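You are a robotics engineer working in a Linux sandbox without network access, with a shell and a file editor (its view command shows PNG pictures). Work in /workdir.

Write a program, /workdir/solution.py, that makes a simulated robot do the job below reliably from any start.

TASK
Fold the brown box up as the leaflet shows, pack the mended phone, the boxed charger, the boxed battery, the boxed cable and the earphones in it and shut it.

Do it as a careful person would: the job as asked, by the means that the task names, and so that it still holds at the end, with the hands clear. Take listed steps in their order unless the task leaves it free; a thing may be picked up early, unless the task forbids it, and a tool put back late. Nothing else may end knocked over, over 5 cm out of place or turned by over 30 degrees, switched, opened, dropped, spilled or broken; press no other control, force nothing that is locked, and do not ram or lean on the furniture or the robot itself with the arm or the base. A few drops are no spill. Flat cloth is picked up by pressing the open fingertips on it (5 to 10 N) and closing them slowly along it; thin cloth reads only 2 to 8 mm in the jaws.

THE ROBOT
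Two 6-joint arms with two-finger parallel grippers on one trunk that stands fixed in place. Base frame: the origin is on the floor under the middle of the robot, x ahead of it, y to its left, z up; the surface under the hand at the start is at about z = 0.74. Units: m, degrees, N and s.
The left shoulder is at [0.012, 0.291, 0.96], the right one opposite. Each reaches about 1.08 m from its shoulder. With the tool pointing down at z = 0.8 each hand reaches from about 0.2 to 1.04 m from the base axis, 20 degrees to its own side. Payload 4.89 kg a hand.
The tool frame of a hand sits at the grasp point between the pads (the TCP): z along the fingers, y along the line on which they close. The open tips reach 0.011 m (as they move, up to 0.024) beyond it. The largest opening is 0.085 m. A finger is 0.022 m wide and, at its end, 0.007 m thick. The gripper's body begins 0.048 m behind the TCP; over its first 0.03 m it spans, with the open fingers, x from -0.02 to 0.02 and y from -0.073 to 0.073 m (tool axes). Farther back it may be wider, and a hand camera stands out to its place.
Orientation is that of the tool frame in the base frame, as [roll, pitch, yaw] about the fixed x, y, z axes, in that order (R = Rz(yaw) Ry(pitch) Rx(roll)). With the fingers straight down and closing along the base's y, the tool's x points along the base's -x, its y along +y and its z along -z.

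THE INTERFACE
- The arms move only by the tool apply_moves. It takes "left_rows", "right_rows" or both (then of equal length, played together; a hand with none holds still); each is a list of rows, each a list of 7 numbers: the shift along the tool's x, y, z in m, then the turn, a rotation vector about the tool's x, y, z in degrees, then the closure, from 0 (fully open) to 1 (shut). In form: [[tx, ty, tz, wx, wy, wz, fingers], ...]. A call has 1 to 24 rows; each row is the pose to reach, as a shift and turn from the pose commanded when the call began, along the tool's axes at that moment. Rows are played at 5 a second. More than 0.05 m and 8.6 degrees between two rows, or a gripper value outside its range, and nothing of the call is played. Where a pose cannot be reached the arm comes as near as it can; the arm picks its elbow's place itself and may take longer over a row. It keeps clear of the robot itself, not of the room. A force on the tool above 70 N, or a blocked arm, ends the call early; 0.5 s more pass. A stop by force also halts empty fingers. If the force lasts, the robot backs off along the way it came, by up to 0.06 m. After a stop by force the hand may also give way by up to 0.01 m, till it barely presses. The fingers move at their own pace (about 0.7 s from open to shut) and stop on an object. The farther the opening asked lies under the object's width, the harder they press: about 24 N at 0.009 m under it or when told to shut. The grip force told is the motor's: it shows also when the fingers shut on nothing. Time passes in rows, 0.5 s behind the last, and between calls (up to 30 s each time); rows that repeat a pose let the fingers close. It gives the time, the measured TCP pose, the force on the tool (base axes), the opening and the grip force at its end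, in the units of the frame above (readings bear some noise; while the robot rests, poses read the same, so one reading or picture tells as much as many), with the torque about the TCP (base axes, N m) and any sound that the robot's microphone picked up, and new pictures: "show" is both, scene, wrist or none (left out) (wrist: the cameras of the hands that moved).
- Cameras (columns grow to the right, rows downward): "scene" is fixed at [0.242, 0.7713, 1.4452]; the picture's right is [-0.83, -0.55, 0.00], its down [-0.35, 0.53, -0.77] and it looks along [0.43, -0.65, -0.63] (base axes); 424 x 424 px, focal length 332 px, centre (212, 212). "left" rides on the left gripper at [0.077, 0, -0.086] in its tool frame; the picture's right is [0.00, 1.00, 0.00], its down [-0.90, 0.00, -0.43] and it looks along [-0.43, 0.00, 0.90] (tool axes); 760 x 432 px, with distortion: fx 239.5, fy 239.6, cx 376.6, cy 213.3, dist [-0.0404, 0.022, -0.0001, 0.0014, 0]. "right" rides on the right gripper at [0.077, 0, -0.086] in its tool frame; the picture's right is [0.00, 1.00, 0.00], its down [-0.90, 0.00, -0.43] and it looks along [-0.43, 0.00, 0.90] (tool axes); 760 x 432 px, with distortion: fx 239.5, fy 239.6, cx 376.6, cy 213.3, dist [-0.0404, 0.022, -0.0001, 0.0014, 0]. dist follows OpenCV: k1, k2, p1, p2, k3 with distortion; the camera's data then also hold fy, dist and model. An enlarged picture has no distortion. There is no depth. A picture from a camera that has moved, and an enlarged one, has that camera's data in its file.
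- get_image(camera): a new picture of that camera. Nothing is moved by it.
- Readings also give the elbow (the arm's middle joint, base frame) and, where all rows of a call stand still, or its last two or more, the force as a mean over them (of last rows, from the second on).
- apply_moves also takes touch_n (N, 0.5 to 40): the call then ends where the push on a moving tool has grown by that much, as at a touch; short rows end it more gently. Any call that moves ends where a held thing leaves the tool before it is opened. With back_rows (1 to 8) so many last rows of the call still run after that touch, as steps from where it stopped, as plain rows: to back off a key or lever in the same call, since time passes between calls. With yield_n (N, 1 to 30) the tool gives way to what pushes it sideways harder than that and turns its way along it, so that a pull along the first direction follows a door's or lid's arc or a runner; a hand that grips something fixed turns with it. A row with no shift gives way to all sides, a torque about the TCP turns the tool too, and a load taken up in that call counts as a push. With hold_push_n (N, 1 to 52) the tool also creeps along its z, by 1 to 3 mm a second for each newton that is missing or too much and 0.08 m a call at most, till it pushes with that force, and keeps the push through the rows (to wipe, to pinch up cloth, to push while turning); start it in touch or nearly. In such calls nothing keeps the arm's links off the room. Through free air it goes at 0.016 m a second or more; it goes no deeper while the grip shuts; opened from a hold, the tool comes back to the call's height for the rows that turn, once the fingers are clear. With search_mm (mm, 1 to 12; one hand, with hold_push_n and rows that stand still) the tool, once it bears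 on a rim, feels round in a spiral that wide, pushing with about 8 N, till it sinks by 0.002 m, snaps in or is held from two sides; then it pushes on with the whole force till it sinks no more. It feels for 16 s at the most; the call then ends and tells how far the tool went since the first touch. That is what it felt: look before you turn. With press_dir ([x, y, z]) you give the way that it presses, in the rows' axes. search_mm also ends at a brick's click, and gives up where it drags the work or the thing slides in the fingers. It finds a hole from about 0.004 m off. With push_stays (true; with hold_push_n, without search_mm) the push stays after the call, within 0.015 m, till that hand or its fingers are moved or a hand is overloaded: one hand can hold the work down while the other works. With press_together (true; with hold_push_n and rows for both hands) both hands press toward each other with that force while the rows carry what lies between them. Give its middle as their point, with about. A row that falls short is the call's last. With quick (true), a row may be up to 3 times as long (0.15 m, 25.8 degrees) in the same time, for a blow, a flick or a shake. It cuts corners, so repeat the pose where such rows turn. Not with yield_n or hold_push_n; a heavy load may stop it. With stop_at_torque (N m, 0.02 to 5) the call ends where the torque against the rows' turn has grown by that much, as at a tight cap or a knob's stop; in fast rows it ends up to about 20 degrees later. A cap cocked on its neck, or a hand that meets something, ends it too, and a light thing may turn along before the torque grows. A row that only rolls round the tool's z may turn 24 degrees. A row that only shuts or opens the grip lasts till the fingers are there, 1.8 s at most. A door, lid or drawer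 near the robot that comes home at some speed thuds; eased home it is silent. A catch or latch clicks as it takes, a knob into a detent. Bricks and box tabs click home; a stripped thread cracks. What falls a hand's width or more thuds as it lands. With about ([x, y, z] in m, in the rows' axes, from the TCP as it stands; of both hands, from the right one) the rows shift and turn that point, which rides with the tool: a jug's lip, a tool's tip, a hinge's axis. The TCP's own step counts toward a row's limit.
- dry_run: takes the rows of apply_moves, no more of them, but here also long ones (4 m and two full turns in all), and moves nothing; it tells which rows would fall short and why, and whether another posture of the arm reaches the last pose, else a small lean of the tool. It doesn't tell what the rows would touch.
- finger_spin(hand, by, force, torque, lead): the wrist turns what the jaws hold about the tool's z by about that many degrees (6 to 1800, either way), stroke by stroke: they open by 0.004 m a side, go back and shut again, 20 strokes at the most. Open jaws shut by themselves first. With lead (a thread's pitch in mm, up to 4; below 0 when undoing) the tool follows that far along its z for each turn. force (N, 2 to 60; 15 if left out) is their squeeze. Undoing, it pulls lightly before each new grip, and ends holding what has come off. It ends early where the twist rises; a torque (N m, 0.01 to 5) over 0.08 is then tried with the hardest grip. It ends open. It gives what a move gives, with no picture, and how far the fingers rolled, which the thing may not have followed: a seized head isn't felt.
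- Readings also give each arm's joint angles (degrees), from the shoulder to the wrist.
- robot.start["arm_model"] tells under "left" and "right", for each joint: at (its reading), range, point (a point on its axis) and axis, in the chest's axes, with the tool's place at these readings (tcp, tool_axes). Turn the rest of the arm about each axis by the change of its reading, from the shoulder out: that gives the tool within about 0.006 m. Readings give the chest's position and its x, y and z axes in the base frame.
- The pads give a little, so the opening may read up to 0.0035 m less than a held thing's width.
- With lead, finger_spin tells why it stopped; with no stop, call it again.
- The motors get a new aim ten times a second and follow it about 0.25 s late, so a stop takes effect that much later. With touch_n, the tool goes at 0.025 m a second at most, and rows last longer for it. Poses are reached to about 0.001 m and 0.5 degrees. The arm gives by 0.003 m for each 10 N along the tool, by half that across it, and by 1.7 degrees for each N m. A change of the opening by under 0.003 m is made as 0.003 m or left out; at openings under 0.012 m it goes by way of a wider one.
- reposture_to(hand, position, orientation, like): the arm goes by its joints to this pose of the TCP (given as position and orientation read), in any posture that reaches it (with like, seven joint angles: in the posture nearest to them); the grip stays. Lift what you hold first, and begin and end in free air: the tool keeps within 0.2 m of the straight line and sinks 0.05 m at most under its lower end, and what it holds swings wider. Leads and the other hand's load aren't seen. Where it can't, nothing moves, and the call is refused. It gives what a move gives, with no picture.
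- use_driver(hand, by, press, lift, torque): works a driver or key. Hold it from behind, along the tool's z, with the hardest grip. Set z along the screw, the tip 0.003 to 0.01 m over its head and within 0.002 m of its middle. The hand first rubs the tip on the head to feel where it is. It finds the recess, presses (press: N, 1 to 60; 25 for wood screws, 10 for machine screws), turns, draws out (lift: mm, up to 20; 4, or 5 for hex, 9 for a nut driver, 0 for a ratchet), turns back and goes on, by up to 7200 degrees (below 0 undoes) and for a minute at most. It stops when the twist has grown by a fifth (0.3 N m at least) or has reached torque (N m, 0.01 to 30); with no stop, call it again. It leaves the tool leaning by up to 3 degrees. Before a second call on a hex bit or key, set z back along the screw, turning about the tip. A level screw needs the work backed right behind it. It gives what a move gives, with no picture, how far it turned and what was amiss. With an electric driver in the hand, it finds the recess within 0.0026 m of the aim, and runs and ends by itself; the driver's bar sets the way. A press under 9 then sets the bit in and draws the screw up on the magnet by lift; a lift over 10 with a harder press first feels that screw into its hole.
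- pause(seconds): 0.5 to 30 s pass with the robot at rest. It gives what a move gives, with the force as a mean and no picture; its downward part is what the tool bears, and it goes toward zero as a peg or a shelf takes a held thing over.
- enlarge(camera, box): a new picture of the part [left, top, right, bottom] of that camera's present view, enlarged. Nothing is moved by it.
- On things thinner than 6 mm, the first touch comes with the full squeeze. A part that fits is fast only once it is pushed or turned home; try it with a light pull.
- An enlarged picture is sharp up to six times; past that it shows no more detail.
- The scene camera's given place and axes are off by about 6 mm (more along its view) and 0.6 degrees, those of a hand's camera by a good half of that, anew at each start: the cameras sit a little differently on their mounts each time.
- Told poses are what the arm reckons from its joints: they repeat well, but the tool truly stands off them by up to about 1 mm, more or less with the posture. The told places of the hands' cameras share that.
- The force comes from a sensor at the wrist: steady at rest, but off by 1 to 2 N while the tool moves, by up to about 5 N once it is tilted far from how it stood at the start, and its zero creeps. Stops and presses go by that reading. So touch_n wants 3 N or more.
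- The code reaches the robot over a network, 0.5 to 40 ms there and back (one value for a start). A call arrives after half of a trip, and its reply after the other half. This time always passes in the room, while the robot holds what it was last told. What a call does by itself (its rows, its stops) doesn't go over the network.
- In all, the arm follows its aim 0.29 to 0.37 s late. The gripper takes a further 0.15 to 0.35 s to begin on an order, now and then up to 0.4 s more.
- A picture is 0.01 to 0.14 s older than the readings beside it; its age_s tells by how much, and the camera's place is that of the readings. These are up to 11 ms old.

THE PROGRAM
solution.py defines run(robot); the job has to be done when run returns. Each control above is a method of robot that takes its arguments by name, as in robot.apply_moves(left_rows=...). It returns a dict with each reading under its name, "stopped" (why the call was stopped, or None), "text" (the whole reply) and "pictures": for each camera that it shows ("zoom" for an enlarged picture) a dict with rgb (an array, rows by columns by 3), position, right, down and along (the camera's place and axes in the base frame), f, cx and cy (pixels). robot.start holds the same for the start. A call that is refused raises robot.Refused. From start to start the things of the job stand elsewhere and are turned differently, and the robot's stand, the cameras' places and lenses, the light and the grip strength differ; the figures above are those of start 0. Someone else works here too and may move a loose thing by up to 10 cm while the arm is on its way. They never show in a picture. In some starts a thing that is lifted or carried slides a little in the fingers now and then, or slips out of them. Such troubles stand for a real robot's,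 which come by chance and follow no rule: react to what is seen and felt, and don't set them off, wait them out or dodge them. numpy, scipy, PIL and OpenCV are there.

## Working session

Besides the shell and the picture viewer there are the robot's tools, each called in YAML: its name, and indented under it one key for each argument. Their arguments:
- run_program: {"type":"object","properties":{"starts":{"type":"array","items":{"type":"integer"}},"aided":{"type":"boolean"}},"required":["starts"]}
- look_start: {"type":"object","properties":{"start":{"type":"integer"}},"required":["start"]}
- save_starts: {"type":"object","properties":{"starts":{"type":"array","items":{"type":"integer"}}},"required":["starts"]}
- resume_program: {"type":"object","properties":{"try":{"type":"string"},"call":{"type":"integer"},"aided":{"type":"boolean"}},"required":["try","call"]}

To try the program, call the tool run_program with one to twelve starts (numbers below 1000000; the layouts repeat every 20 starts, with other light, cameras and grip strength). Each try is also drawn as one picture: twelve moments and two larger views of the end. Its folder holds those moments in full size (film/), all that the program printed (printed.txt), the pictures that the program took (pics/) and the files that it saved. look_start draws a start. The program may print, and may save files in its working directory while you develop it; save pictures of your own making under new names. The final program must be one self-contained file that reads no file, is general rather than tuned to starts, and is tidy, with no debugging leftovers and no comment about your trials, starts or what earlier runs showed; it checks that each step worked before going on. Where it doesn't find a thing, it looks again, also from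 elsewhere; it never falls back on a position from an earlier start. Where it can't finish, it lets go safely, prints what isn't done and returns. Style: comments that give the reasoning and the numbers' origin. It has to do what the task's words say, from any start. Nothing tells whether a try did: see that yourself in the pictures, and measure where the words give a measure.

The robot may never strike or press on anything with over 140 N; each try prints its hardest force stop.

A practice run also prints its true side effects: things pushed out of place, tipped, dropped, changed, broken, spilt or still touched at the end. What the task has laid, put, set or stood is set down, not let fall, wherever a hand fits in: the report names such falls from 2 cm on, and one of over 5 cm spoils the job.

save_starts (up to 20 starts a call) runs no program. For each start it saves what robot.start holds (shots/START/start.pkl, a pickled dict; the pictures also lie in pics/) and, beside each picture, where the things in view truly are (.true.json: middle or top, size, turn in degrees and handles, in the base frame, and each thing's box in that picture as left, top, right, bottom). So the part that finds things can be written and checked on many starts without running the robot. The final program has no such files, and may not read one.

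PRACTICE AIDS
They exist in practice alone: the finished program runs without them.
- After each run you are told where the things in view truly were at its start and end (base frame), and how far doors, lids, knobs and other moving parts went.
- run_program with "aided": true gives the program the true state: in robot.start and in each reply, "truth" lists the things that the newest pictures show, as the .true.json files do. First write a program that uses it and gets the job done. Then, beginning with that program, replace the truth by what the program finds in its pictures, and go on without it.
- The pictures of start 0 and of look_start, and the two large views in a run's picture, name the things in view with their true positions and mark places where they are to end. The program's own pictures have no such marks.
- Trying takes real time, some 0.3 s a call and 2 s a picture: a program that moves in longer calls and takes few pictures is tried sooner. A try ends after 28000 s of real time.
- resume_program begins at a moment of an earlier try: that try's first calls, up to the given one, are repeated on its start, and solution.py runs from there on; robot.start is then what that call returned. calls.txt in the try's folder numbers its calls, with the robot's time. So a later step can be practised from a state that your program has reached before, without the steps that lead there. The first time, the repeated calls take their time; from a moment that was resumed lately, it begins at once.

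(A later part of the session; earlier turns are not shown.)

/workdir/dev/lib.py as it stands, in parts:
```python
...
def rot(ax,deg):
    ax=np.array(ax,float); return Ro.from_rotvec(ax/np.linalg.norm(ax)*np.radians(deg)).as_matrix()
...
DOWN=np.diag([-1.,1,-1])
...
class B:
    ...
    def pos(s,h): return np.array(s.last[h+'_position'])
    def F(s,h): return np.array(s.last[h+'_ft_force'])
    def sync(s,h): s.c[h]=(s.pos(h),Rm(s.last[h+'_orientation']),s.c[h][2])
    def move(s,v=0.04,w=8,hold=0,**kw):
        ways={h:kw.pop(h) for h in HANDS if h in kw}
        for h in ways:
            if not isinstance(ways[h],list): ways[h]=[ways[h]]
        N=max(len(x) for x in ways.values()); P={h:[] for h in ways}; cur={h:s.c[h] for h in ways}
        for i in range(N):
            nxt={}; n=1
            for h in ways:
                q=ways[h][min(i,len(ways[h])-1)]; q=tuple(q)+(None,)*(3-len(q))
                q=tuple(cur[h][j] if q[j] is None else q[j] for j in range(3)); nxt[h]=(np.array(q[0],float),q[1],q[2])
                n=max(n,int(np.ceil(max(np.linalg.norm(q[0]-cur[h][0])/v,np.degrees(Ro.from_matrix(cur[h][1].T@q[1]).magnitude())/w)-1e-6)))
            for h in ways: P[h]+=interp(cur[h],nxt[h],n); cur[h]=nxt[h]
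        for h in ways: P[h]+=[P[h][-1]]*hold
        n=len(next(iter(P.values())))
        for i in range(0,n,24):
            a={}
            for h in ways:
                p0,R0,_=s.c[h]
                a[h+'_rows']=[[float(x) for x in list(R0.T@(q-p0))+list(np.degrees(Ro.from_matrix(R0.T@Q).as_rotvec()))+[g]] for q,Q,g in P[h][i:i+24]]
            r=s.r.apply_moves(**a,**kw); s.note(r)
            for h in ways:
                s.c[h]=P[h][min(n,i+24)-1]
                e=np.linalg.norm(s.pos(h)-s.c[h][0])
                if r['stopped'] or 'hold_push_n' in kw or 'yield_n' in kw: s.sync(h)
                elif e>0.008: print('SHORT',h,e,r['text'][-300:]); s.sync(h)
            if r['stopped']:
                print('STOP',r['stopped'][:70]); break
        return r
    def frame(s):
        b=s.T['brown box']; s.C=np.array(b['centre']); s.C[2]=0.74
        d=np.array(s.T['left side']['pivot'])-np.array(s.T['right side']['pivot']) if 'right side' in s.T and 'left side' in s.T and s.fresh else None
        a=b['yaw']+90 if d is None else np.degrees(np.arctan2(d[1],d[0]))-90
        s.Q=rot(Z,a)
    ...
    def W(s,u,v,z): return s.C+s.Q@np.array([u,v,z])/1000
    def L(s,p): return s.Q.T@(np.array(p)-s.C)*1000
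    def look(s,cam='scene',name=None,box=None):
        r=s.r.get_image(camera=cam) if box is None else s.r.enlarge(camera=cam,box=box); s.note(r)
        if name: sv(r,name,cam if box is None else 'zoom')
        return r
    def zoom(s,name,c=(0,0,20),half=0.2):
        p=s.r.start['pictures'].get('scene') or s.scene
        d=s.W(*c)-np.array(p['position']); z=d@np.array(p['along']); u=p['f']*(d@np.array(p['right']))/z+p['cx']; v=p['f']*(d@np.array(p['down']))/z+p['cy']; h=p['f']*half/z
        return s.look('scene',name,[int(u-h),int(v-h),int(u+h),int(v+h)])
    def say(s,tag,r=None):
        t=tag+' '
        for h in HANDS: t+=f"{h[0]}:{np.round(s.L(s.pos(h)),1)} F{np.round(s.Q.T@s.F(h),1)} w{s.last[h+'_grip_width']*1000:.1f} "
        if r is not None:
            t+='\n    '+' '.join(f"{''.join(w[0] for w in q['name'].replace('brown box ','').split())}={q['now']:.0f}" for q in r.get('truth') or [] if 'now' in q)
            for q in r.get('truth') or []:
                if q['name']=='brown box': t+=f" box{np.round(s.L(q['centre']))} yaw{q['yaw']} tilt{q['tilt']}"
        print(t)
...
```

run_program:
  starts: [12]
  aided: true

```text
start 12: the program ran to its end; ended at 18 s after 10 calls; force stops 0; side effects: parcel is still touched; picture: runs/008_start12/film.png
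truly, at the start (base frame, m): brown box middle [0.599, -0.018, 0.741], turned -88.0 degrees; mended phone middle [0.53, -0.305, 0.754], turned -103.0 degrees; brown box inside top [0.601, -0.018, 0.743], turned -88.0 degrees; boxed charger middle [0.623, -0.305, 0.758], turned -110.0 degrees; boxed battery middle [0.595, -0.406, 0.754], turned -101.0 degrees; boxed cable middle [0.71, -0.329, 0.755], turned -104.0 degrees; earphones middle [0.682, -0.43, 0.755], turned -112.0 degrees; brown box left side middle [0.593, 0.116, 0.741], turned to 0.0 degrees (shut 90.0, open 0.0); brown box left front ear middle [0.487, 0.112, 0.741], turned to 0.0 degrees (shut 90.0, open 0.0); brown box front wall middle [0.495, -0.022, 0.741], turned to -0.0 degrees (shut 90.0, open 0.0); brown box wall top middle [0.469, -0.023, 0.741], turned to -0.0 degrees (shut 90.0, open 0.0); brown box left back ear middle [0.697, 0.121, 0.741], turned to 0.0 degrees (shut 90.0, open 0.0); brown box inner wall middle [0.444, -0.024, 0.741], turned to -0.0 degrees (shut 90.0, open 0.0); brown box back wall middle [0.703, -0.013, 0.741], turned to -0.0 degrees (shut 90.0, open 0.0); small black mat middle [0.613, -0.359, 0.743], turned -106.0 degrees; brown box right side middle [0.605, -0.152, 0.741], turned to 0.0 degrees (shut 90.0, open 0.0)
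truly, at the end (base frame, m): brown box middle [0.599, -0.018, 0.741], turned -88.0 degrees; mended phone middle [0.53, -0.305, 0.754], turned -103.0 degrees; brown box inside top [0.601, -0.018, 0.743], turned -88.0 degrees; boxed charger middle [0.623, -0.305, 0.758], turned -110.0 degrees; boxed battery middle [0.595, -0.406, 0.754], turned -101.0 degrees; boxed cable middle [0.71, -0.329, 0.755], turned -104.0 degrees; earphones middle [0.682, -0.43, 0.755], turned -112.0 degrees; brown box right side middle [0.605, -0.152, 0.741], turned to -0.0 degrees (shut 90.0, open 0.0); brown box left side middle [0.593, 0.116, 0.741], turned to 0.0 degrees (shut 90.0, open 0.0); brown box right back ear middle [0.708, -0.147, 0.742], turned to 0.0 degrees (shut 90.0, open 0.0); brown box front wall middle [0.495, -0.022, 0.741], turned to -0.0 degrees (shut 90.0, open 0.0); brown box back wall middle [0.703, -0.013, 0.741], turned to 0.0 degrees (shut 90.0, open 0.0); brown box right front ear middle [0.498, -0.156, 0.742], turned to 0.0 degrees (shut 90.0, open 0.0); brown box wall top middle [0.469, -0.023, 0.742], turned to -0.0 degrees (shut 90.0, open 0.0); brown box left back ear middle [0.697, 0.121, 0.741], turned to 0.0 degrees (shut 90.0, open 0.0); brown box left front ear middle [0.487, 0.112, 0.742], turned to -0.0 degrees (shut 90.0, open 0.0)
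truly, parts that move: brown box left side turns from 90 (shut) to 0 (open) degrees: 0 at the start, 0 to 0 on the way, 0 at the end; brown box left front ear turns from 90 (shut) to 0 (open) degrees: 0 at the start, 0 to 0 on the way, -0 at the end; brown box front wall turns from 90 (shut) to 0 (open) degrees: -0 at the start, -0 to -0 on the way, -0 at the end; brown box wall top turns from 90 (shut) to 0 (open) degrees: -0 at the start, -0 to -0 on the way, -0 at the end; brown box left back ear turns from 90 (shut) to 0 (open) degrees: 0 at the start, 0 to 0 on the way, 0 at the end; brown box inner wall turns from 90 (shut) to 0 (open) degrees: -0 at the start, -0 to -0 on the way, -0 at the end; brown box back wall turns from 90 (shut) to 0 (open) degrees: -0 at the start, -0 to -0 on the way, 0 at the end; brown box right side turns from 90 (shut) to 0 (open) degrees: 0 at the start, 0 to 0 on the way, -0 at the end
STOP stopped in row 8 (right hand): the force on the tool changed by as muc
touch l:[-0.5 39.8 36.2] F[0.1 0.6 0.4] w0.0 r:[   0.3 -174.9   23.4] F[0.2 0.3 0.5] w0.0 
up l:[-0.5 39.7 36.2] F[0.  0.6 0.4] w0.0 r:[   0.4 -174.9   24.4] F[ 0.1 -0.4 -0.1] w0.0 
STOP stopped in row 7 (left hand): the force on the tool changed by as much
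touch l:[-0.7 39.8 29.4] F[0.7 0.1 1.3] w0.0 r:[   0.4 -174.9   24.4] F[ 0.2 -0.2  0.1] w0.0 
press l:[-0.7 39.9 28.9] F[-4.2  1.3 19.1] w0.0 r:[   0.1 -174.9   24.7] F[ 0.   0.1 -0.2] w0.0 

right_grip_force: 36.1
right_joint angles: [9.5, 33.5, 0.0, 108.4, 141.9, 89.9, -83.1]
right_elbow: [0.29, -0.375, 1.314]
left joints allow a turn about the tool's z of: [100.0, -240.0]
chest position: [-0.0004, -0.0001, 0.9601]
chest axes: [[1.0, 0.0, 0.0005], [0.0, 1.0, 0.0], [-0.0005, 0.0, 1.0]]
STOP stopped in row 7 (right hand): the force on the tool changed by as muc
edge l:[-0.7 39.9 28.9] F[-3.9  1.4 19.3] w0.0 r:[  -0.5 -166.4   24.7] F[-0.3 -1.9 -0.4] w0.0 
push l:[-0.6 39.9 28.9] F[-4.   1.3 19.1] w0.0 r:[  -0.1 -166.4   24.7] F[-0.4 -4.1  0. ] w0.0 
_force: 34.9
right_joint angles: [10.4, 33.8, 0.0, 107.8, 141.6, 90.1, -82.1]
right_elbow: [0.2911, -0.371, 1.3129]
right joints allow a turn about the tool's z of: [250.0, -90.0]
chest position: [-0.0004, -0.0002, 0.9601]
chest axes: [[1.0, 0.0, 0.0004], [0.0, 1.0, 0.0001], [-0.0004, -0.0001, 1.0]]
lift l:[-0.6 39.9 28.9] F[-3.7  1.1 18.9] w0.0 r:[  -0.4 -150.2   39.6] F[-0.4 -0.7  0. ] w0.0 
    rs=-0 ls=0 rbe=0 fw=-0 bw=0 rfe=0 wt=-0 lbe=0 lfe=-0 box[0. 0. 1.] yaw-88.0 tilt0
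ght_grip_force: 35.3
right_joint angles: [11.9, 32.6, 0.0, 106.5, 139.2, 89.9, -80.6]
right_elbow: [0.283, -0.3659, 1.318]
right joints allow a turn about the tool's z of: [250.0, -90.0]
chest position: [-0.0004, -0.0001, 0.9601]
chest axes: [[1.0, 0.0, 0.0004], [0.0, 1.0, 0.0], [-0.0004, 0.0, 1.0]]
```

```bash
cd /workdir; cat > dev/e1.py <<'E'
def run(robot):
    b=B(robot); b.frame(); W=b.W; Q=b.Q
    RL=Q@rot(X,-25)@rot(Z,-90)@DOWN   # leaning to the left, camera to the left
    def at(p,R): return p-R[:,2]*0.0235
    b.move(left=(at(W(0,50,100),RL),RL,1.))
    b.move(left=(at(W(0,50,15),RL),))
    r=b.move(left=(b.c['left'][0]-Z*0.025,),touch_n=5,v=0.002); b.say('touch')
    r=b.move(left=(None,),hold=6,hold_push_n=30,push_stays=True,press_dir=list(RL.T@-Z)); b.say('press')
    for mode in('side','pad'):
        if mode=='side': RR=Q@rot(Z,90)@DOWN; g=1.; v=-175; z=30
        else: RR=Q@rot(X,5)@DOWN; g=0.; v=-125; z=25
        b.move(right=(W(0,v,120),RR,g))
        b.move(right=(W(0,v,z),RR,g))
        b.move(right=(W(0,v,0),),touch_n=3,v=0.002); b.say('touch')
        z0=b.L(b.pos('right'))[2]
        b.move(right=(W(0,v+15,z0+0.2),),touch_n=4,v=0.002); b.say('edge')
        b.move(right=(None,),hold=8,hold_push_n=10,press_dir=list(RR.T@Q[:,1]),push_stays=True); b.say('push')
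        b.c['right']=(b.c['right'][0],)+b.c['right'][1:]
        for k in range(6):
            b.move(right=(b.c['right'][0]+Z*0.0012,),hold=2); b.say('up')
        b.say('end',b.zoom(mode,(0,-110,20),0.2))
        b.sync('right'); b.move(right=(W(0,v-10,z0+30),))
E
cat dev/lib.py dev/e1.py > solution.py
```

```text
(no output)
```

run_program:
  starts: [12]
  aided: true

```text
start 12: the program ran to its end; ended at 47 s after 30 calls; force stops 0; side effects: parcel is still touched; picture: runs/009_start12/film.png
truly, at the start (base frame, m): brown box middle [0.599, -0.018, 0.741], turned -88.0 degrees; mended phone middle [0.53, -0.305, 0.754], turned -103.0 degrees; brown box inside top [0.601, -0.018, 0.743], turned -88.0 degrees; boxed charger middle [0.623, -0.305, 0.758], turned -110.0 degrees; boxed battery middle [0.595, -0.406, 0.754], turned -101.0 degrees; boxed cable middle [0.71, -0.329, 0.755], turned -104.0 degrees; earphones middle [0.682, -0.43, 0.755], turned -112.0 degrees; brown box left side middle [0.593, 0.116, 0.741], turned to 0.0 degrees (shut 90.0, open 0.0); brown box left front ear middle [0.487, 0.112, 0.741], turned to 0.0 degrees (shut 90.0, open 0.0); brown box front wall middle [0.495, -0.022, 0.741], turned to -0.0 degrees (shut 90.0, open 0.0); brown box wall top middle [0.469, -0.023, 0.741], turned to -0.0 degrees (shut 90.0, open 0.0); brown box left back ear middle [0.697, 0.121, 0.741], turned to 0.0 degrees (shut 90.0, open 0.0); brown box inner wall middle [0.444, -0.024, 0.741], turned to -0.0 degrees (shut 90.0, open 0.0); brown box back wall middle [0.703, -0.013, 0.741], turned to -0.0 degrees (shut 90.0, open 0.0); small black mat middle [0.613, -0.359, 0.743], turned -106.0 degrees; brown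 box right side middle [0.605, -0.152, 0.741], turned to 0.0 degrees (shut 90.0, open 0.0)
truly, at the end (base frame, m): brown box middle [0.6, -0.017, 0.741], turned -88.0 degrees; mended phone middle [0.53, -0.305, 0.754], turned -103.0 degrees; brown box inside top [0.602, -0.017, 0.743], turned -88.0 degrees; boxed charger middle [0.623, -0.305, 0.758], turned -110.0 degrees; boxed battery middle [0.595, -0.406, 0.754], turned -101.0 degrees; boxed cable middle [0.71, -0.329, 0.755], turned -104.0 degrees; earphones middle [0.682, -0.43, 0.755], turned -112.0 degrees; brown box right side middle [0.606, -0.151, 0.741], turned to -0.0 degrees (shut 90.0, open 0.0); brown box left side middle [0.594, 0.117, 0.741], turned to 0.0 degrees (shut 90.0, open 0.0); brown box right back ear middle [0.709, -0.146, 0.741], turned to 0.0 degrees (shut 90.0, open 0.0); brown box right front ear middle [0.499, -0.155, 0.742], turned to -0.0 degrees (shut 90.0, open 0.0); brown box front wall middle [0.496, -0.021, 0.742], turned to 0.0 degrees (shut 90.0, open 0.0); brown box back wall middle [0.704, -0.013, 0.741], turned to 0.0 degrees (shut 90.0, open 0.0); brown box left back ear middle [0.698, 0.121, 0.742], turned to 0.0 degrees (shut 90.0, open 0.0); brown box left front ear middle [0.488, 0.112, 0.742], turned to -0.0 degrees (shut 90.0, open 0.0); brown box wall top middle [0.47, -0.022, 0.742], turned to -0.0 degrees (shut 90.0, open 0.0)
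truly, parts that move: brown box left side turns from 90 (shut) to 0 (open) degrees: 0 at the start, 0 to 0 on the way, 0 at the end; brown box left front ear turns from 90 (shut) to 0 (open) degrees: 0 at the start, 0 to 0 on the way, -0 at the end; brown box front wall turns from 90 (shut) to 0 (open) degrees: -0 at the start, -0 to -0 on the way, 0 at the end; brown box wall top turns from 90 (shut) to 0 (open) degrees: -0 at the start, -0 to -0 on the way, -0 at the end; brown box left back ear turns from 90 (shut) to 0 (open) degrees: 0 at the start, 0 to 0 on the way, 0 at the end; brown box inner wall turns from 90 (shut) to 0 (open) degrees: -0 at the start, -0 to -0 on the way, -0 at the end; brown box back wall turns from 90 (shut) to 0 (open) degrees: -0 at the start, -0 to -0 on the way, 0 at the end; brown box right side turns from 90 (shut) to 0 (open) degrees: 0 at the start, 0 to 8.4 on the way, -0 at the end
-0.2 -0.6  0.1] w85.1 
press l:[-0.1 59.9 28.8] F[-6.8  1.8 30.8] w0.0 r:[-190.8 -339.4  318.8] F[-0.  -0.7 -0.4] w85.1 
STOP stopped in row 6 (right hand): the force on the tool changed by as muc
touch l:[ 0.1 59.9 28.8] F[-6.1  1.9 30.5] w0.0 r:[  -0.5 -174.8   23.3] F[-1.  -0.5  1.8] w0.0 
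STOP stopped in row 5 (right hand): the force on the tool changed by as muc
edge l:[ 0.2 59.9 28.8] F[-6.3  1.7 30.7] w0.0 r:[  -0.2 -170.    23.4] F[-0.5  0.2  1.3] w0.0 
push l:[ 0.3 59.9 28.8] F[-5.8  2.2 30.3] w0.0 r:[  -0.1 -166.3   23.4] F[-2.  -9.8  2.1] w0.0 
up l:[ 0.3 60.  28.8] F[-6.   2.3 30.5] w0.0 r:[  -0.1 -166.2   24.5] F[ 1.8 -9.1 -0.8] w0.0 
up l:[ 0.3 60.  28.8] F[-5.9  2.5 30.6] w0.0 r:[  -0.2 -166.    25.1] F[ 1.4 -9.4 -1.3] w0.0 
up l:[ 0.4 60.  28.8] F[-5.9  2.5 30.7] w0.0 r:[  -0.  -165.9   26. ] F[ 1.4 -8.8 -1.1] w0.0 
up l:[ 0.4 60.1 28.8] F[-5.8  2.7 30.7] w0.0 r:[  -0.  -165.9   27.5] F[ 1.1 -9.  -1.6] w0.0 
up l:[ 0.4 60.1 28.8] F[-5.7  2.9 30.6] w0.0 r:[  -0.  -165.8   28.3] F[ 1.2 -8.6 -1.8] w0.0 
up l:[ 0.4 60.1 28.8] F[-5.6  2.9 30.6] w0.0 r:[  -0.3 -165.5   29.8] F[ 1.6 -8.5 -2.6] w0.0 
end l:[ 0.4 60.1 28.8] F[-5.6  2.9 30.6] w0.0 r:[  -0.3 -165.5   29.8] F[ 1.6 -8.5 -2.6] w0.0 
    rs=8 ls=0 rbe=0 rfe=0 fw=0 bw=0 lbe=0 lfe=-0 wt=-0 box[0. 1. 1.] yaw-88.0 tilt0
STOP stopped in row 8 (right hand): the force on the tool changed by as muc
touch l:[ 0.7 60.2 28.6] F[-5.   2.2 30. ] w0.0 r:[   0.  -122.2   15.2] F[-0.3 -0.5 -0.2] w84.9 
STOP stopped in row 7 (right hand): the force on the tool changed by as muc
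edge l:[ 0.8 60.2 28.6] F[-4.8  2.3 30.3] w0.0 r:[   0.5 -113.8   15.4] F[ 0.2 -1.9 -1.4] w85.1 
push l:[ 0.9 60.3 28.6] F[-4.8  3.  30.3] w0.0 r:[   0.6 -113.3   15. ] F[ 0.6 -9.3 -1. ] w85.1 
up l:[ 1.  60.2 28.6] F[-4.1  2.  30.2] w0.0 r:[   0.9 -113.2   16. ] F[-1.1 -9.4 -1.1] w85.1 
up l:[ 1.  60.3 28.6] F[-4.   2.2 30.4] w0.0 r:[   0.7 -112.9   16.8] F[ 1.  -9.5 -1.2] w85.1 
up l:[ 1.  60.3 28.6] F[-4.   2.3 30.3] w0.0 r:[   0.8 -113.1   18. ] F[ 1.6 -9.5 -1.6] w85.1 
up l:[ 1.  60.4 28.6] F[-4.   2.5 30.2] w0.0 r:[   0.8 -112.9   18.7] F[ 1.6 -9.3 -2. ] w85.1 
up l:[ 1.  60.4 28.6] F[-4.1  2.5 29.9] w0.0 r:[   1.  -112.7   20.5] F[ 0.9 -8.7 -2.2] w85.1 
up l:[ 1.1 60.4 28.6] F[-4.   2.6 30.4] w0.0 r:[   0.8 -112.8   21.2] F[ 1.4 -6.4 -2.7] w85.1 
end l:[ 1.1 60.4 28.6] F[-4.   2.6 30.4] w0.0 r:[   0.8 -112.8   21.2] F[ 1.4 -6.4 -2.7] w85.1 
    rs=8 ls=0 rbe=0 rfe=-0 fw=0 bw=0 lbe=0 lfe=-0 wt=-0 box[1. 1. 1.] yaw-88.0 tilt0
```

```bash
cd /workdir; head -12 $(ls -d runs/*|tail -1)/printed.txt
```

```text
STOP stopped in row 7 (left hand): the force on the tool changed by as much
touch l:[ 0.1 59.9 29.2] F[ 1.1 -0.   1. ] w0.0 r:[-190.2 -339.3  318.6] F[-0.2 -0.6  0.1] w85.1 
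press l:[-0.1 59.9 28.8] F[-6.8  1.8 30.8] w0.0 r:[-190.8 -339.4  318.8] F[-0.  -0.7 -0.4] w85.1 
STOP stopped in row 6 (right hand): the force on the tool changed by as muc
touch l:[ 0.1 59.9 28.8] F[-6.1  1.9 30.5] w0.0 r:[  -0.5 -174.8   23.3] F[-1.  -0.5  1.8] w0.0 
STOP stopped in row 5 (right hand): the force on the tool changed by as muc
edge l:[ 0.2 59.9 28.8] F[-6.3  1.7 30.7] w0.0 r:[  -0.2 -170.    23.4] F[-0.5  0.2  1.3] w0.0 
push l:[ 0.3 59.9 28.8] F[-5.8  2.2 30.3] w0.0 r:[  -0.1 -166.3   23.4] F[-2.  -9.8  2.1] w0.0 
up l:[ 0.3 60.  28.8] F[-6.   2.3 30.5] w0.0 r:[  -0.1 -166.2   24.5] F[ 1.8 -9.1 -0.8] w0.0 
up l:[ 0.3 60.  28.8] F[-5.9  2.5 30.6] w0.0 r:[  -0.2 -166.    25.1] F[ 1.4 -9.4 -1.3] w0.0 
up l:[ 0.4 60.  28.8] F[-5.9  2.5 30.7] w0.0 r:[  -0.  -165.9   26. ] F[ 1.4 -8.8 -1.1] w0.0 
up l:[ 0.4 60.1 28.8] F[-5.8  2.7 30.7] w0.0 r:[  -0.  -165.9   27.5] F[ 1.1 -9.  -1.6] w0.0 
```

```bash
cd /workdir; cat > dev/e1.py <<'E'
def run(robot):
    b=B(robot); b.frame(); W=b.W; Q=b.Q
    RL=Q@rot(X,-25)@rot(Z,-90)@DOWN   # leaning to the left, camera to the left
    def at(p,R): return p-R[:,2]*0.0235
    b.move(left=(at(W(0,70,100),RL),RL,1.))
    b.move(left=(at(W(0,70,15),RL),))
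    r=b.move(left=(b.c['left'][0]-Z*0.025,),touch_n=5,v=0.002)
    r=b.move(left=(None,),hold=6,hold_push_n=30,push_stays=True,press_dir=list(RL.T@-Z))
    RR=Q@rot(Z,90)@DOWN; g=1.; v=-175; z=30
    b.move(right=(W(0,v,120),RR,g))
    b.move(right=(W(0,v,z),RR,g))
    b.move(right=(W(0,v,0),),touch_n=3,v=0.002)
    z0=b.L(b.pos('right'))[2]
    b.move(right=(None,),hold=12,hold_push_n=10,press_dir=list(RR.T@Q[:,1]),push_stays=True); b.say('push')
    v0=b.L(b.pos('right'))[1]
    def Zm(n): 
        r=b.zoom(n,(0,-110,20),0.2); print(n,[q['now'] for q in r['truth'] if q['name']=='brown box right side'],np.round(b.L(b.pos('right')),1),np.round(Q.T@b.F('right'),1))
    for th in (10,20,30,40,50,60):
        P=[(W(0,v0+45*(1-np.cos(a))+1.5*np.sin(a),z0+45*np.sin(a)+1.5*(1-np.cos(a))),) for a in np.radians([th-7.5,th-5,th-2.5,th])]
        b.move(right=P,hold=2); Zm(f'th{th}')
    for v,z in((-130,35),(-123.5,35),(-170,30),(-110,30),(-170,25),(-95,25),(-170,25),(-95,12),(-95,25),(-170,25)):
        b.move(right=(W(0,v,z0+z),),v=0.006,hold=2); Zm(f'v{v}')
    robot.pause(seconds=30); Zm('30s')
    robot.pause(seconds=30); Zm('60s')
E
sed -i "s/print('STOP',r\['stopped'\]\[:70\]); break/print('STOP',r['stopped'][:90]) if 'as was asked' not in r['stopped'] else 0; break/" dev/lib.py
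cat dev/lib.py dev/e1.py > solution.py
```

```text
(no output)
```

run_program:
  starts: [12]
  aided: true

```text
start 12: the program ran to its end; ended at 120 s after 44 calls; force stops 0; side effects: parcel is still touched; picture: runs/010_start12/film.png
truly, at the start (base frame, m): brown box middle [0.599, -0.018, 0.741], turned -88.0 degrees; mended phone middle [0.53, -0.305, 0.754], turned -103.0 degrees; brown box inside top [0.601, -0.018, 0.743], turned -88.0 degrees; boxed charger middle [0.623, -0.305, 0.758], turned -110.0 degrees; boxed battery middle [0.595, -0.406, 0.754], turned -101.0 degrees; boxed cable middle [0.71, -0.329, 0.755], turned -104.0 degrees; earphones middle [0.682, -0.43, 0.755], turned -112.0 degrees; brown box left side middle [0.593, 0.116, 0.741], turned to 0.0 degrees (shut 90.0, open 0.0); brown box left front ear middle [0.487, 0.112, 0.741], turned to 0.0 degrees (shut 90.0, open 0.0); brown box front wall middle [0.495, -0.022, 0.741], turned to -0.0 degrees (shut 90.0, open 0.0); brown box wall top middle [0.469, -0.023, 0.741], turned to -0.0 degrees (shut 90.0, open 0.0); brown box left back ear middle [0.697, 0.121, 0.741], turned to 0.0 degrees (shut 90.0, open 0.0); brown box inner wall middle [0.444, -0.024, 0.741], turned to -0.0 degrees (shut 90.0, open 0.0); brown box back wall middle [0.703, -0.013, 0.741], turned to -0.0 degrees (shut 90.0, open 0.0); small black mat middle [0.613, -0.359, 0.743], turned -106.0 degrees; brown box right side middle [0.605, -0.152, 0.741], turned to 0.0 degrees (shut 90.0, open 0.0)
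truly, at the end (base frame, m): brown box middle [0.601, -0.018, 0.741], turned -88.0 degrees; mended phone middle [0.53, -0.305, 0.754], turned -103.0 degrees; brown box inside top [0.602, -0.018, 0.743], turned -88.0 degrees; boxed charger middle [0.623, -0.305, 0.758], turned -110.0 degrees; boxed battery middle [0.595, -0.406, 0.754], turned -101.0 degrees; boxed cable middle [0.71, -0.329, 0.755], turned -104.0 degrees; earphones middle [0.682, -0.43, 0.755], turned -112.0 degrees; brown box right side middle [0.606, -0.152, 0.742], turned to 0.0 degrees (shut 90.0, open 0.0); brown box left side middle [0.595, 0.116, 0.742], turned to 0.0 degrees (shut 90.0, open 0.0); brown box right back ear middle [0.71, -0.147, 0.742], turned to 0.0 degrees (shut 90.0, open 0.0); brown box left back ear middle [0.699, 0.12, 0.742], turned to 0.0 degrees (shut 90.0, open 0.0); brown box right front ear middle [0.5, -0.156, 0.742], turned to -0.0 degrees (shut 90.0, open 0.0); brown box left front ear middle [0.489, 0.112, 0.742], turned to -0.0 degrees (shut 90.0, open 0.0); brown box front wall middle [0.497, -0.022, 0.742], turned to 0.0 degrees (shut 90.0, open 0.0); brown box back wall middle [0.705, -0.013, 0.741], turned to 0.0 degrees (shut 90.0, open 0.0); brown box wall top middle [0.471, -0.023, 0.742], turned to -0.0 degrees (shut 90.0, open 0.0)
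truly, parts that move: brown box left side turns from 90 (shut) to 0 (open) degrees: 0 at the start, 0 to 0 on the way, 0 at the end; brown box left front ear turns from 90 (shut) to 0 (open) degrees: 0 at the start, 0 to 0 on the way, -0 at the end; brown box front wall turns from 90 (shut) to 0 (open) degrees: -0 at the start, -0 to -0 on the way, 0 at the end; brown box wall top turns from 90 (shut) to 0 (open) degrees: -0 at the start, -0 to -0 on the way, -0 at the end; brown box left back ear turns from 90 (shut) to 0 (open) degrees: 0 at the start, 0 to 0 on the way, 0 at the end; brown box inner wall turns from 90 (shut) to 0 (open) degrees: -0 at the start, -0 to -0 on the way, -0 at the end; brown box back wall turns from 90 (shut) to 0 (open) degrees: -0 at the start, -0 to -0 on the way, 0 at the end; brown box right side turns from 90 (shut) to 0 (open) degrees: 0 at the start, 0 to 8.4 on the way, 0 at the end
push l:[ 0.4 80.1 28.6] F[-5.7  2.3 30.6] w0.0 r:[  -0.5 -166.3   23.3] F[-1.6 -9.9  3.1] w0.0 
th10 [8.4] [  -0.2 -165.7   29.9] [-0.1 -9.7 -2.4]
th20 [0.0] [   0.3 -160.7   38.9] [-0.4 -0.7 -0.2]
th30 [0.0] [  -0.4 -156.6   46.2] [-0.4 -0.9 -0.2]
th40 [0.0] [   0.4 -152.4   52.8] [-0.1 -0.5 -0.2]
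th50 [0.0] [   0.  -146.6   58.4] [-0.3 -0.8 -0.6]
th60 [0.0] [  -0.1 -139.7   62.9] [ 0.1 -0.6 -0.6]
v-130 [0.0] [  -0.7 -128.    58.4] [-0. -1.  0.]
v-123.5 [0.0] [   0.3 -120.8   58.7] [ 0.1 -0.9  0.1]
v-170 [0.0] [   0.7 -167.7   53.3] [ 0.3 -0.1  0.2]
v-110 [0.0] [  -0.4 -107.    53.8] [-0.2 -0.9 -0.5]
v-170 [0.0] [   0.  -167.3   47.7] [-0.4 -0.4 -0.2]
v-95 [0.0] [ -0.1 -92.1  49. ] [-0.1 -0.7 -0.1]
v-170 [0.0] [   0.1 -167.4   48.4] [-0.6 -0.2 -0.2]
v-95 [0.0] [ -0.5 -92.7  36.2] [-0.5 -0.8 -0.1]
v-95 [0.0] [ -0.3 -92.   49.2] [ 0.1 -0.2 -0.6]
v-170 [0.0] [   0.  -167.3   48.3] [-0.1  0.2 -0.4]
30s [0.0] [   0.  -167.3   48.3] [-0.1  0.2 -0.4]
60s [0.0] [   0.  -167.3   48.3] [-0.1  0.2 -0.4]
```

```bash
cd /workdir; cat > dev/e1.py <<'E'
def run(robot):
    b=B(robot); b.frame(); W=b.W; Q=b.Q
    RL=Q@rot(X,-25)@rot(Z,-90)@DOWN   # leaning to the left, camera to the left
    def at(p,R): return p-R[:,2]*0.0235
    b.move(left=(at(W(0,70,100),RL),RL,1.))
    b.move(left=(at(W(0,70,15),RL),))
    r=b.move(left=(b.c['left'][0]-Z*0.025,),touch_n=5,v=0.002)
    r=b.move(left=(None,),hold=6,hold_push_n=30,push_stays=True,press_dir=list(RL.T@-Z))
    def Zm(n): 
        r=b.look('right'); a=[q['now'] for q in r['truth'] if q['name']=='brown box right side']; print(n,a,np.round(b.L(b.pos('right')),1)[1:],np.round(Q.T@b.F('right'),1)[1:]); return a[0] if a else 99
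    for mode in('side','pad','back'):
        if mode=='side': RR=Q@rot(Z,90)@DOWN; g=1.; v=-172; z=30
        elif mode=='back': RR=Q@DOWN; g=1.; v=-168; z=30
        else: RR=Q@rot(X,3)@DOWN; g=0.; v=-120; z=25
        b.move(right=(W(0,v,120),RR,g))
        b.move(right=(W(0,v,z),RR,g))
        b.move(right=(W(0,v,0),),touch_n=3,v=0.002)
        b.move(right=(None,),hold=12,hold_push_n=12,press_dir=list(RR.T@Q[:,1]),push_stays=True); Zm(mode)
        _,v0,z0=b.L(b.pos('right'))
        for th in (4,8,11,14,17,20,24,28,33,40):
            a=np.radians(th)
            b.move(right=(W(0,v0+45*(1-np.cos(a))+1.5*np.sin(a),z0+45*np.sin(a)+1.5*(1-np.cos(a))),),hold=1)
            if Zm(f'th{th}')<1 and th>4: break
        b.move(right=(W(0,v-10,z0+45),)); b.sync('right'); Zm('rel')
E
cat dev/lib.py dev/e1.py > solution.py
```

```text
(no output)
```

run_program:
  starts: [12]
  aided: true

```text
start 12: the program ran to its end; ended at 68 s after 75 calls; force stops 0; side effects: parcel is still touched; picture: runs/011_start12/film.png
truly, at the start (base frame, m): brown box middle [0.599, -0.018, 0.741], turned -88.0 degrees; mended phone middle [0.53, -0.305, 0.754], turned -103.0 degrees; brown box inside top [0.601, -0.018, 0.743], turned -88.0 degrees; boxed charger middle [0.623, -0.305, 0.758], turned -110.0 degrees; boxed battery middle [0.595, -0.406, 0.754], turned -101.0 degrees; boxed cable middle [0.71, -0.329, 0.755], turned -104.0 degrees; earphones middle [0.682, -0.43, 0.755], turned -112.0 degrees; brown box left side middle [0.593, 0.116, 0.741], turned to 0.0 degrees (shut 90.0, open 0.0); brown box left front ear middle [0.487, 0.112, 0.741], turned to 0.0 degrees (shut 90.0, open 0.0); brown box front wall middle [0.495, -0.022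, 0.741], turned to -0.0 degrees (shut 90.0, open 0.0); brown box wall top middle [0.469, -0.023, 0.741], turned to -0.0 degrees (shut 90.0, open 0.0); brown box left back ear middle [0.697, 0.121, 0.741], turned to 0.0 degrees (shut 90.0, open 0.0); brown box inner wall middle [0.444, -0.024, 0.741], turned to -0.0 degrees (shut 90.0, open 0.0); brown box back wall middle [0.703, -0.013, 0.741], turned to -0.0 degrees (shut 90.0, open 0.0); small black mat middle [0.613, -0.359, 0.743], turned -106.0 degrees; brown box right side middle [0.605, -0.152, 0.741], turned to 0.0 degrees (shut 90.0, open 0.0)
truly, at the end (base frame, m): brown box middle [0.6, -0.016, 0.741], turned -88.0 degrees; mended phone middle [0.53, -0.305, 0.754], turned -103.0 degrees; brown box inside top [0.602, -0.016, 0.743], turned -88.0 degrees; boxed charger middle [0.623, -0.305, 0.758], turned -110.0 degrees; boxed battery middle [0.595, -0.406, 0.754], turned -101.0 degrees; boxed cable middle [0.71, -0.329, 0.755], turned -104.0 degrees; earphones middle [0.682, -0.43, 0.755], turned -112.0 degrees; brown box left side middle [0.595, 0.118, 0.742], turned to 0.0 degrees (shut 90.0, open 0.0); brown box right side middle [0.606, -0.149, 0.748], turned to 16.2 degrees (shut 90.0, open 0.0); brown box left back ear middle [0.699, 0.122, 0.742], turned to 0.0 degrees (shut 90.0, open 0.0); brown box left front ear middle [0.488, 0.113, 0.742], turned to -0.0 degrees (shut 90.0, open 0.0); brown box right back ear middle [0.709, -0.145, 0.748], turned to 0.0 degrees (shut 90.0, open 0.0); brown box right front ear middle [0.499, -0.154, 0.748], turned to 0.0 degrees (shut 90.0, open 0.0); brown box front wall middle [0.496, -0.02, 0.742], turned to 0.0 degrees (shut 90.0, open 0.0); brown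 box back wall middle [0.705, -0.012, 0.741], turned to 0.0 degrees (shut 90.0, open 0.0); brown box wall top middle [0.47, -0.022, 0.742], turned to -0.0 degrees (shut 90.0, open 0.0)
truly, parts that move: brown box left side turns from 90 (shut) to 0 (open) degrees: 0 at the start, 0 to 0 on the way, 0 at the end; brown box left front ear turns from 90 (shut) to 0 (open) degrees: 0 at the start, 0 to 0 on the way, -0 at the end; brown box front wall turns from 90 (shut) to 0 (open) degrees: -0 at the start, -0 to -0 on the way, 0 at the end; brown box wall top turns from 90 (shut) to 0 (open) degrees: -0 at the start, -0 to -0 on the way, -0 at the end; brown box left back ear turns from 90 (shut) to 0 (open) degrees: 0 at the start, 0 to 0 on the way, 0 at the end; brown box inner wall turns from 90 (shut) to 0 (open) degrees: -0 at the start, -0 to -0 on the way, -0 at the end; brown box back wall turns from 90 (shut) to 0 (open) degrees: -0 at the start, -0 to -0 on the way, 0 at the end; brown box right side turns from 90 (shut) to 0 (open) degrees: 0 at the start, 0 to 41 on the way, 16.2 at the end
side [-0.0] [-166.2   23.6] [-12.    1.9]
th4 [1.9] [-165.8   24.7] [-11.3  -0.5]
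th8 [6.7] [-165.4   28.7] [-12.8  -2. ]
th11 [9.6] [-165.    30.8] [-11.6  -2.3]
th14 [12.6] [-164.2   33.3] [-12.5  -2.5]
th17 [0.1] [-159.3   35.9] [-0.6 -0.4]
rel [0.1] [-178.4   67.8] [-0.1  0. ]
pad [-0.0] [-112.1   12.2] [-13.5   0.9]
th4 [3.8] [-111.5   15.3] [-13.3  -1. ]
th8 [7.4] [-111.5   18. ] [-12.7  -1.6]
th11 [10.2] [-110.9   20.3] [-12.6  -1.1]
th14 [12.7] [-110.3   22.3] [-12.6  -2.1]
th17 [16.2] [-109.6   24.8] [-12.8  -2. ]
th20 [19.6] [-108.7   27.3] [-12.6  -1.6]
th24 [24.4] [-107.3   30.9] [-12.3  -0.8]
th28 [28.2] [-105.8   33.2] [-12.1  -0.3]
th33 [33.9] [-103.6   37.3] [-9.8  0.1]
th40 [41.0] [-99.6  42.5] [-9.   0.8]
rel [15.4] [-126.3   57.3] [ 0.1 -0.7]
back [16.1] [-165.3   23.9] [-12.4   2.3]
th4 [20.3] [-164.3   27.1] [-10.    1.4]
th8 [24.2] [-163.3   29.8] [-6.8  0.1]
th11 [26.8] [-162.7   32. ] [-6.2 -0.6]
th14 [30.0] [-161.4   34.2] [-4.5 -1.9]
th17 [32.9] [-160.3   36.1] [-4.2 -2.2]
th20 [35.0] [-159.6   37.9] [-4.3 -1.6]
th24 [32.7] [-158.7   41. ] [-4.9 -0.5]
th28 [16.2] [-155.5   44.5] [-0.5 -0.5]
th33 [16.2] [-153.7   48.2] [-0.4 -0.4]
th40 [16.2] [-150.3   52.6] [-0.7 -0.7]
rel [16.2] [-174.6   68.3] [-0.1 -0.6]
```

```bash
cd /workdir; cat > dev/prim.py <<'E'
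def tipz(w): return 9.6+13.8*np.sqrt(max(0,1-(w/85.)**2))**1.0 if w<85 else 9.6
def G(w): return float(np.clip(1-w/85.,0,1))
def rz(a): return rot(Z,a)
class P(B):
    def pose(s,pt,R,w=0,side=0):
        """pt: box mm of the finger's inner bottom edge (side +-1) or of the tip's middle (0); R in box axes"""
        q=np.array(pt,float)-R@np.array([0,side*w/2,tipz(w)])
        return (s.W(*q),s.Q@R,G(w))
    def hold(s,h,u,v,R,n=30,z=110):
        s.move(**{h:[s.pose((u,v,z),R),s.pose((u,v,15),R)]})
        s.move(**{h:(s.c[h][0]-Z*0.025,)},touch_n=5,v=0.002)
        s.move(**{h:(None,)},hold=6,hold_push_n=n,push_stays=True,press_dir=list(s.c[h][1].T@-Z))
    def unhold(s,h,z=0.1):
        s.move(**{h:(s.c[h][0]+Z*z,)}); s.sync(h)
    def ang(s,tag,cams=('scene',),names=None,pic=None):
        A={}
        for c in cams:
            r=s.zoom(pic,(20,0,20),0.25) if c=='scene' else s.look(c,pic and pic+'_'+c)
            for q in r.get('truth') or []:
                if 'now' in q: A[''.join(w[0] for w in q['name'].replace('brown box ','').split())]=q['now']
                if q['name']=='brown box': A['box']=(np.round(s.L(q['centre'])).tolist(),q['yaw'],q['tilt'])
        print(tag,' '.join(f'{k}={v}' for k,v in A.items() if (names is None and (k=='box' or abs(v)>0.5)) or (names and k in names)))
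        return A
    def lift(s,h,hinge,out,L,R0,to=55,n=12):
        """hinge: box point on the crease (z=0), out: unit vector from crease to free edge"""
        hinge=np.array(hinge,float); out=np.array(out,float)
        side=np.sign(R0[:,1]@out); R=rot(np.cross(Z,out),3)@R0
        e=hinge+out*(L+6)
        s.move(**{h:[s.pose(e+Z*70,R,85,side),s.pose(e+Z*10,R,85,side)]})
        s.move(**{h:(s.c[h][0]-Z*0.02,)},touch_n=3,v=0.002)
        s.move(**{h:(None,)},hold=9,hold_push_n=n,press_dir=list(s.c[h][1].T@s.Q@-out),push_stays=True)
        p0=s.c[h][0]; o=s.Q@out
        way=[(p0+(-o*(L*(1-np.cos(a))+1.5*np.sin(a))+Z*(L*np.sin(a)+1.5*(1-np.cos(a))))/1000,) for a in np.radians(np.linspace(0,to,19)[1:])]
        s.move(**{h:way}); 
        return R,side
E
cat > dev/e1.py <<'E'
def run(robot):
    b=P(robot); b.frame()
    RL=rot(X,-25)@rz(-90)@DOWN
    b.hold('left',0,70,RL)
    R,side=b.lift('right',(0,-111.5,0),(0,-1,0),45,DOWN); b.ang('lifted',['right'])
    b.move(right=b.pose((0,-133,34),R,85,side),v=0.004);  b.sync('right')
    for th in (90,105,115,125):
        a=np.radians(th); h=30
        v=-111.5-(h-1.5)/np.tan(a)-1.5/np.sin(a)
        b.move(right=b.pose((0,v,h),R,85,side),v=0.004,hold=1); b.ang(f'at{th}',['right'],['rs']); b.say('')
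        b.move(right=b.pose((0,-140,h),R,85,side),v=0.008,hold=1); b.ang('   rel',['right'],['rs'])
        if th==115:
            robot.pause(seconds=30); b.ang('   30s',['right'],['rs'])
    robot.pause(seconds=30); b.ang('   30s',['right'],['rs'],'a')
    robot.pause(seconds=30); b.ang('   60s',['right'],['rs'])
E
cat dev/lib.py dev/prim.py dev/e1.py > solution.py
```

```text
(no output)
```

run_program:
  starts: [12]
  aided: true

```text
start 12: the program ran to its end; ended at 131 s after 31 calls; force stops 0; side effects: parcel is still touched; picture: runs/012_start12/film.png
truly, at the start (base frame, m): brown box middle [0.599, -0.018, 0.741], turned -88.0 degrees; mended phone middle [0.53, -0.305, 0.754], turned -103.0 degrees; brown box inside top [0.601, -0.018, 0.743], turned -88.0 degrees; boxed charger middle [0.623, -0.305, 0.758], turned -110.0 degrees; boxed battery middle [0.595, -0.406, 0.754], turned -101.0 degrees; boxed cable middle [0.71, -0.329, 0.755], turned -104.0 degrees; earphones middle [0.682, -0.43, 0.755], turned -112.0 degrees; brown box left side middle [0.593, 0.116, 0.741], turned to 0.0 degrees (shut 90.0, open 0.0); brown box left front ear middle [0.487, 0.112, 0.741], turned to 0.0 degrees (shut 90.0, open 0.0); brown box front wall middle [0.495, -0.022, 0.741], turned to -0.0 degrees (shut 90.0, open 0.0); brown box wall top middle [0.469, -0.023, 0.741], turned to -0.0 degrees (shut 90.0, open 0.0); brown box left back ear middle [0.697, 0.121, 0.741], turned to 0.0 degrees (shut 90.0, open 0.0); brown box inner wall middle [0.444, -0.024, 0.741], turned to -0.0 degrees (shut 90.0, open 0.0); brown box back wall middle [0.703, -0.013, 0.741], turned to -0.0 degrees (shut 90.0, open 0.0); small black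 mat middle [0.613, -0.359, 0.743], turned -106.0 degrees; brown box right side middle [0.605, -0.152, 0.741], turned to 0.0 degrees (shut 90.0, open 0.0)
truly, at the end (base frame, m): brown box middle [0.6, -0.017, 0.741], turned -88.0 degrees; mended phone middle [0.53, -0.305, 0.754], turned -103.0 degrees; brown box inside top [0.602, -0.017, 0.743], turned -88.0 degrees; boxed charger middle [0.623, -0.305, 0.758], turned -110.0 degrees; boxed battery middle [0.595, -0.406, 0.754], turned -101.0 degrees; boxed cable middle [0.71, -0.329, 0.755], turned -104.0 degrees; earphones middle [0.682, -0.43, 0.755], turned -112.0 degrees; brown box right side middle [0.606, -0.151, 0.748], turned to 16.2 degrees (shut 90.0, open 0.0); brown box left side middle [0.595, 0.117, 0.741], turned to 0.0 degrees (shut 90.0, open 0.0); brown box right back ear middle [0.709, -0.146, 0.748], turned to 0.0 degrees (shut 90.0, open 0.0); brown box right front ear middle [0.499, -0.155, 0.748], turned to -0.0 degrees (shut 90.0, open 0.0); brown box left back ear middle [0.698, 0.121, 0.742], turned to 0.0 degrees (shut 90.0, open 0.0); brown box left front ear middle [0.488, 0.112, 0.742], turned to -0.0 degrees (shut 90.0, open 0.0); brown box front wall middle [0.496, -0.022, 0.742], turned to 0.0 degrees (shut 90.0, open 0.0); brown box back wall middle [0.705, -0.013, 0.741], turned to 0.0 degrees (shut 90.0, open 0.0); brown box wall top middle [0.47, -0.023, 0.742], turned to -0.0 degrees (shut 90.0, open 0.0)
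truly, parts that move: brown box left side turns from 90 (shut) to 0 (open) degrees: 0 at the start, 0 to 0 on the way, 0 at the end; brown box left front ear turns from 90 (shut) to 0 (open) degrees: 0 at the start, 0 to 0 on the way, -0 at the end; brown box front wall turns from 90 (shut) to 0 (open) degrees: -0 at the start, -0 to -0 on the way, 0 at the end; brown box wall top turns from 90 (shut) to 0 (open) degrees: -0 at the start, -0 to -0 on the way, -0 at the end; brown box left back ear turns from 90 (shut) to 0 (open) degrees: 0 at the start, 0 to 0 on the way, 0 at the end; brown box inner wall turns from 90 (shut) to 0 (open) degrees: -0 at the start, -0 to -0 on the way, -0 at the end; brown box back wall turns from 90 (shut) to 0 (open) degrees: -0 at the start, -0 to -0 on the way, 0 at the end; brown box right side turns from 90 (shut) to 0 (open) degrees: 0 at the start, 0 to 16.2 on the way, 16.2 at the end
lifted box=([0.0, 1.0, 1.0], -88.0, 0) rs=16.2
at90 rs=16.2
 l:[ 0.7 80.1 28.5] F[-3.9  1.7 30.7] w0.0 r:[ -0.1 -70.2  41.6] F[ 0.2 -0.7 -0.1] w85.1 
   rel rs=16.2
at105 rs=16.2
 l:[ 0.8 80.  28.5] F[-3.4  1.6 30.5] w0.0 r:[  0.4 -63.1  41.4] F[-0.3 -0.3 -0.3] w85.1 
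   rel rs=16.2
at115 rs=16.2
 l:[ 0.8 80.  28.5] F[-3.2  1.4 30.5] w0.0 r:[ -0.1 -57.7  41.4] F[ 0.2 -1.  -0.2] w85.1 
   rel rs=16.2
   30s rs=16.2
at125 rs=16.2
 l:[ 1.  79.8 28.8] F[-2.1  1.3 30. ] w0.0 r:[  0.3 -51.5  41.5] F[-0.3 -0.9 -0.6] w85.1 
   rel rs=16.2
   30s rs=16.2
   60s rs=16.2
```

```bash
cd /workdir; cat > dev/e1.py <<'E'
def run(robot):
    b=P(robot); b.frame()
    RL=rot(X,-25)@rz(-90)@DOWN
    b.hold('left',0,70,RL)
    R,side=b.lift('right',(0,-111.5,0),(0,-1,0),45,DOWN,to=35); b.ang('lifted',['right']); b.say('')
    b.move(right=b.pose((0,-165,25),R,85,side),v=0.01);  b.sync('right'); b.ang('   rel',['right'],['rs'])
    for th in (50,70,90,105,115,125,150):
        b.move(right=[b.pose((0,-165,25),R,85,side),b.pose((0,-165,3),R,85,side)],v=0.01)
        way=[]
        for t in np.arange(16,min(th,80)+1,4):
            a=np.radians(t); way.append(b.pose((0,-111.5-45*np.cos(a)-1.5*np.sin(a)+1.5,min(45*np.sin(a)-9,28)),R,85,side))
        if th>80:
            a=np.radians(th); h=28 if th<140 else 18
            way.append(b.pose((0,-111.5-(h-1.5)/np.tan(a)-1.5/np.sin(a),h),R,85,side))
        b.move(right=way,v=0.006,hold=1); b.ang(f'at{th}',['right'],['rs']); print('   F',np.round(b.Q.T@b.F('right'),1))
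        b.move(right=[b.pose((0,-120,28),R,85,side),b.pose((0,-165,25),R,85,side)],v=0.008,hold=1); b.ang('   rel',['right'],['rs'])
    robot.pause(seconds=30); b.ang('   30s',['right'],['rs'],'a')
E
cat dev/lib.py dev/prim.py dev/e1.py > solution.py
```

```text
(no output)
```

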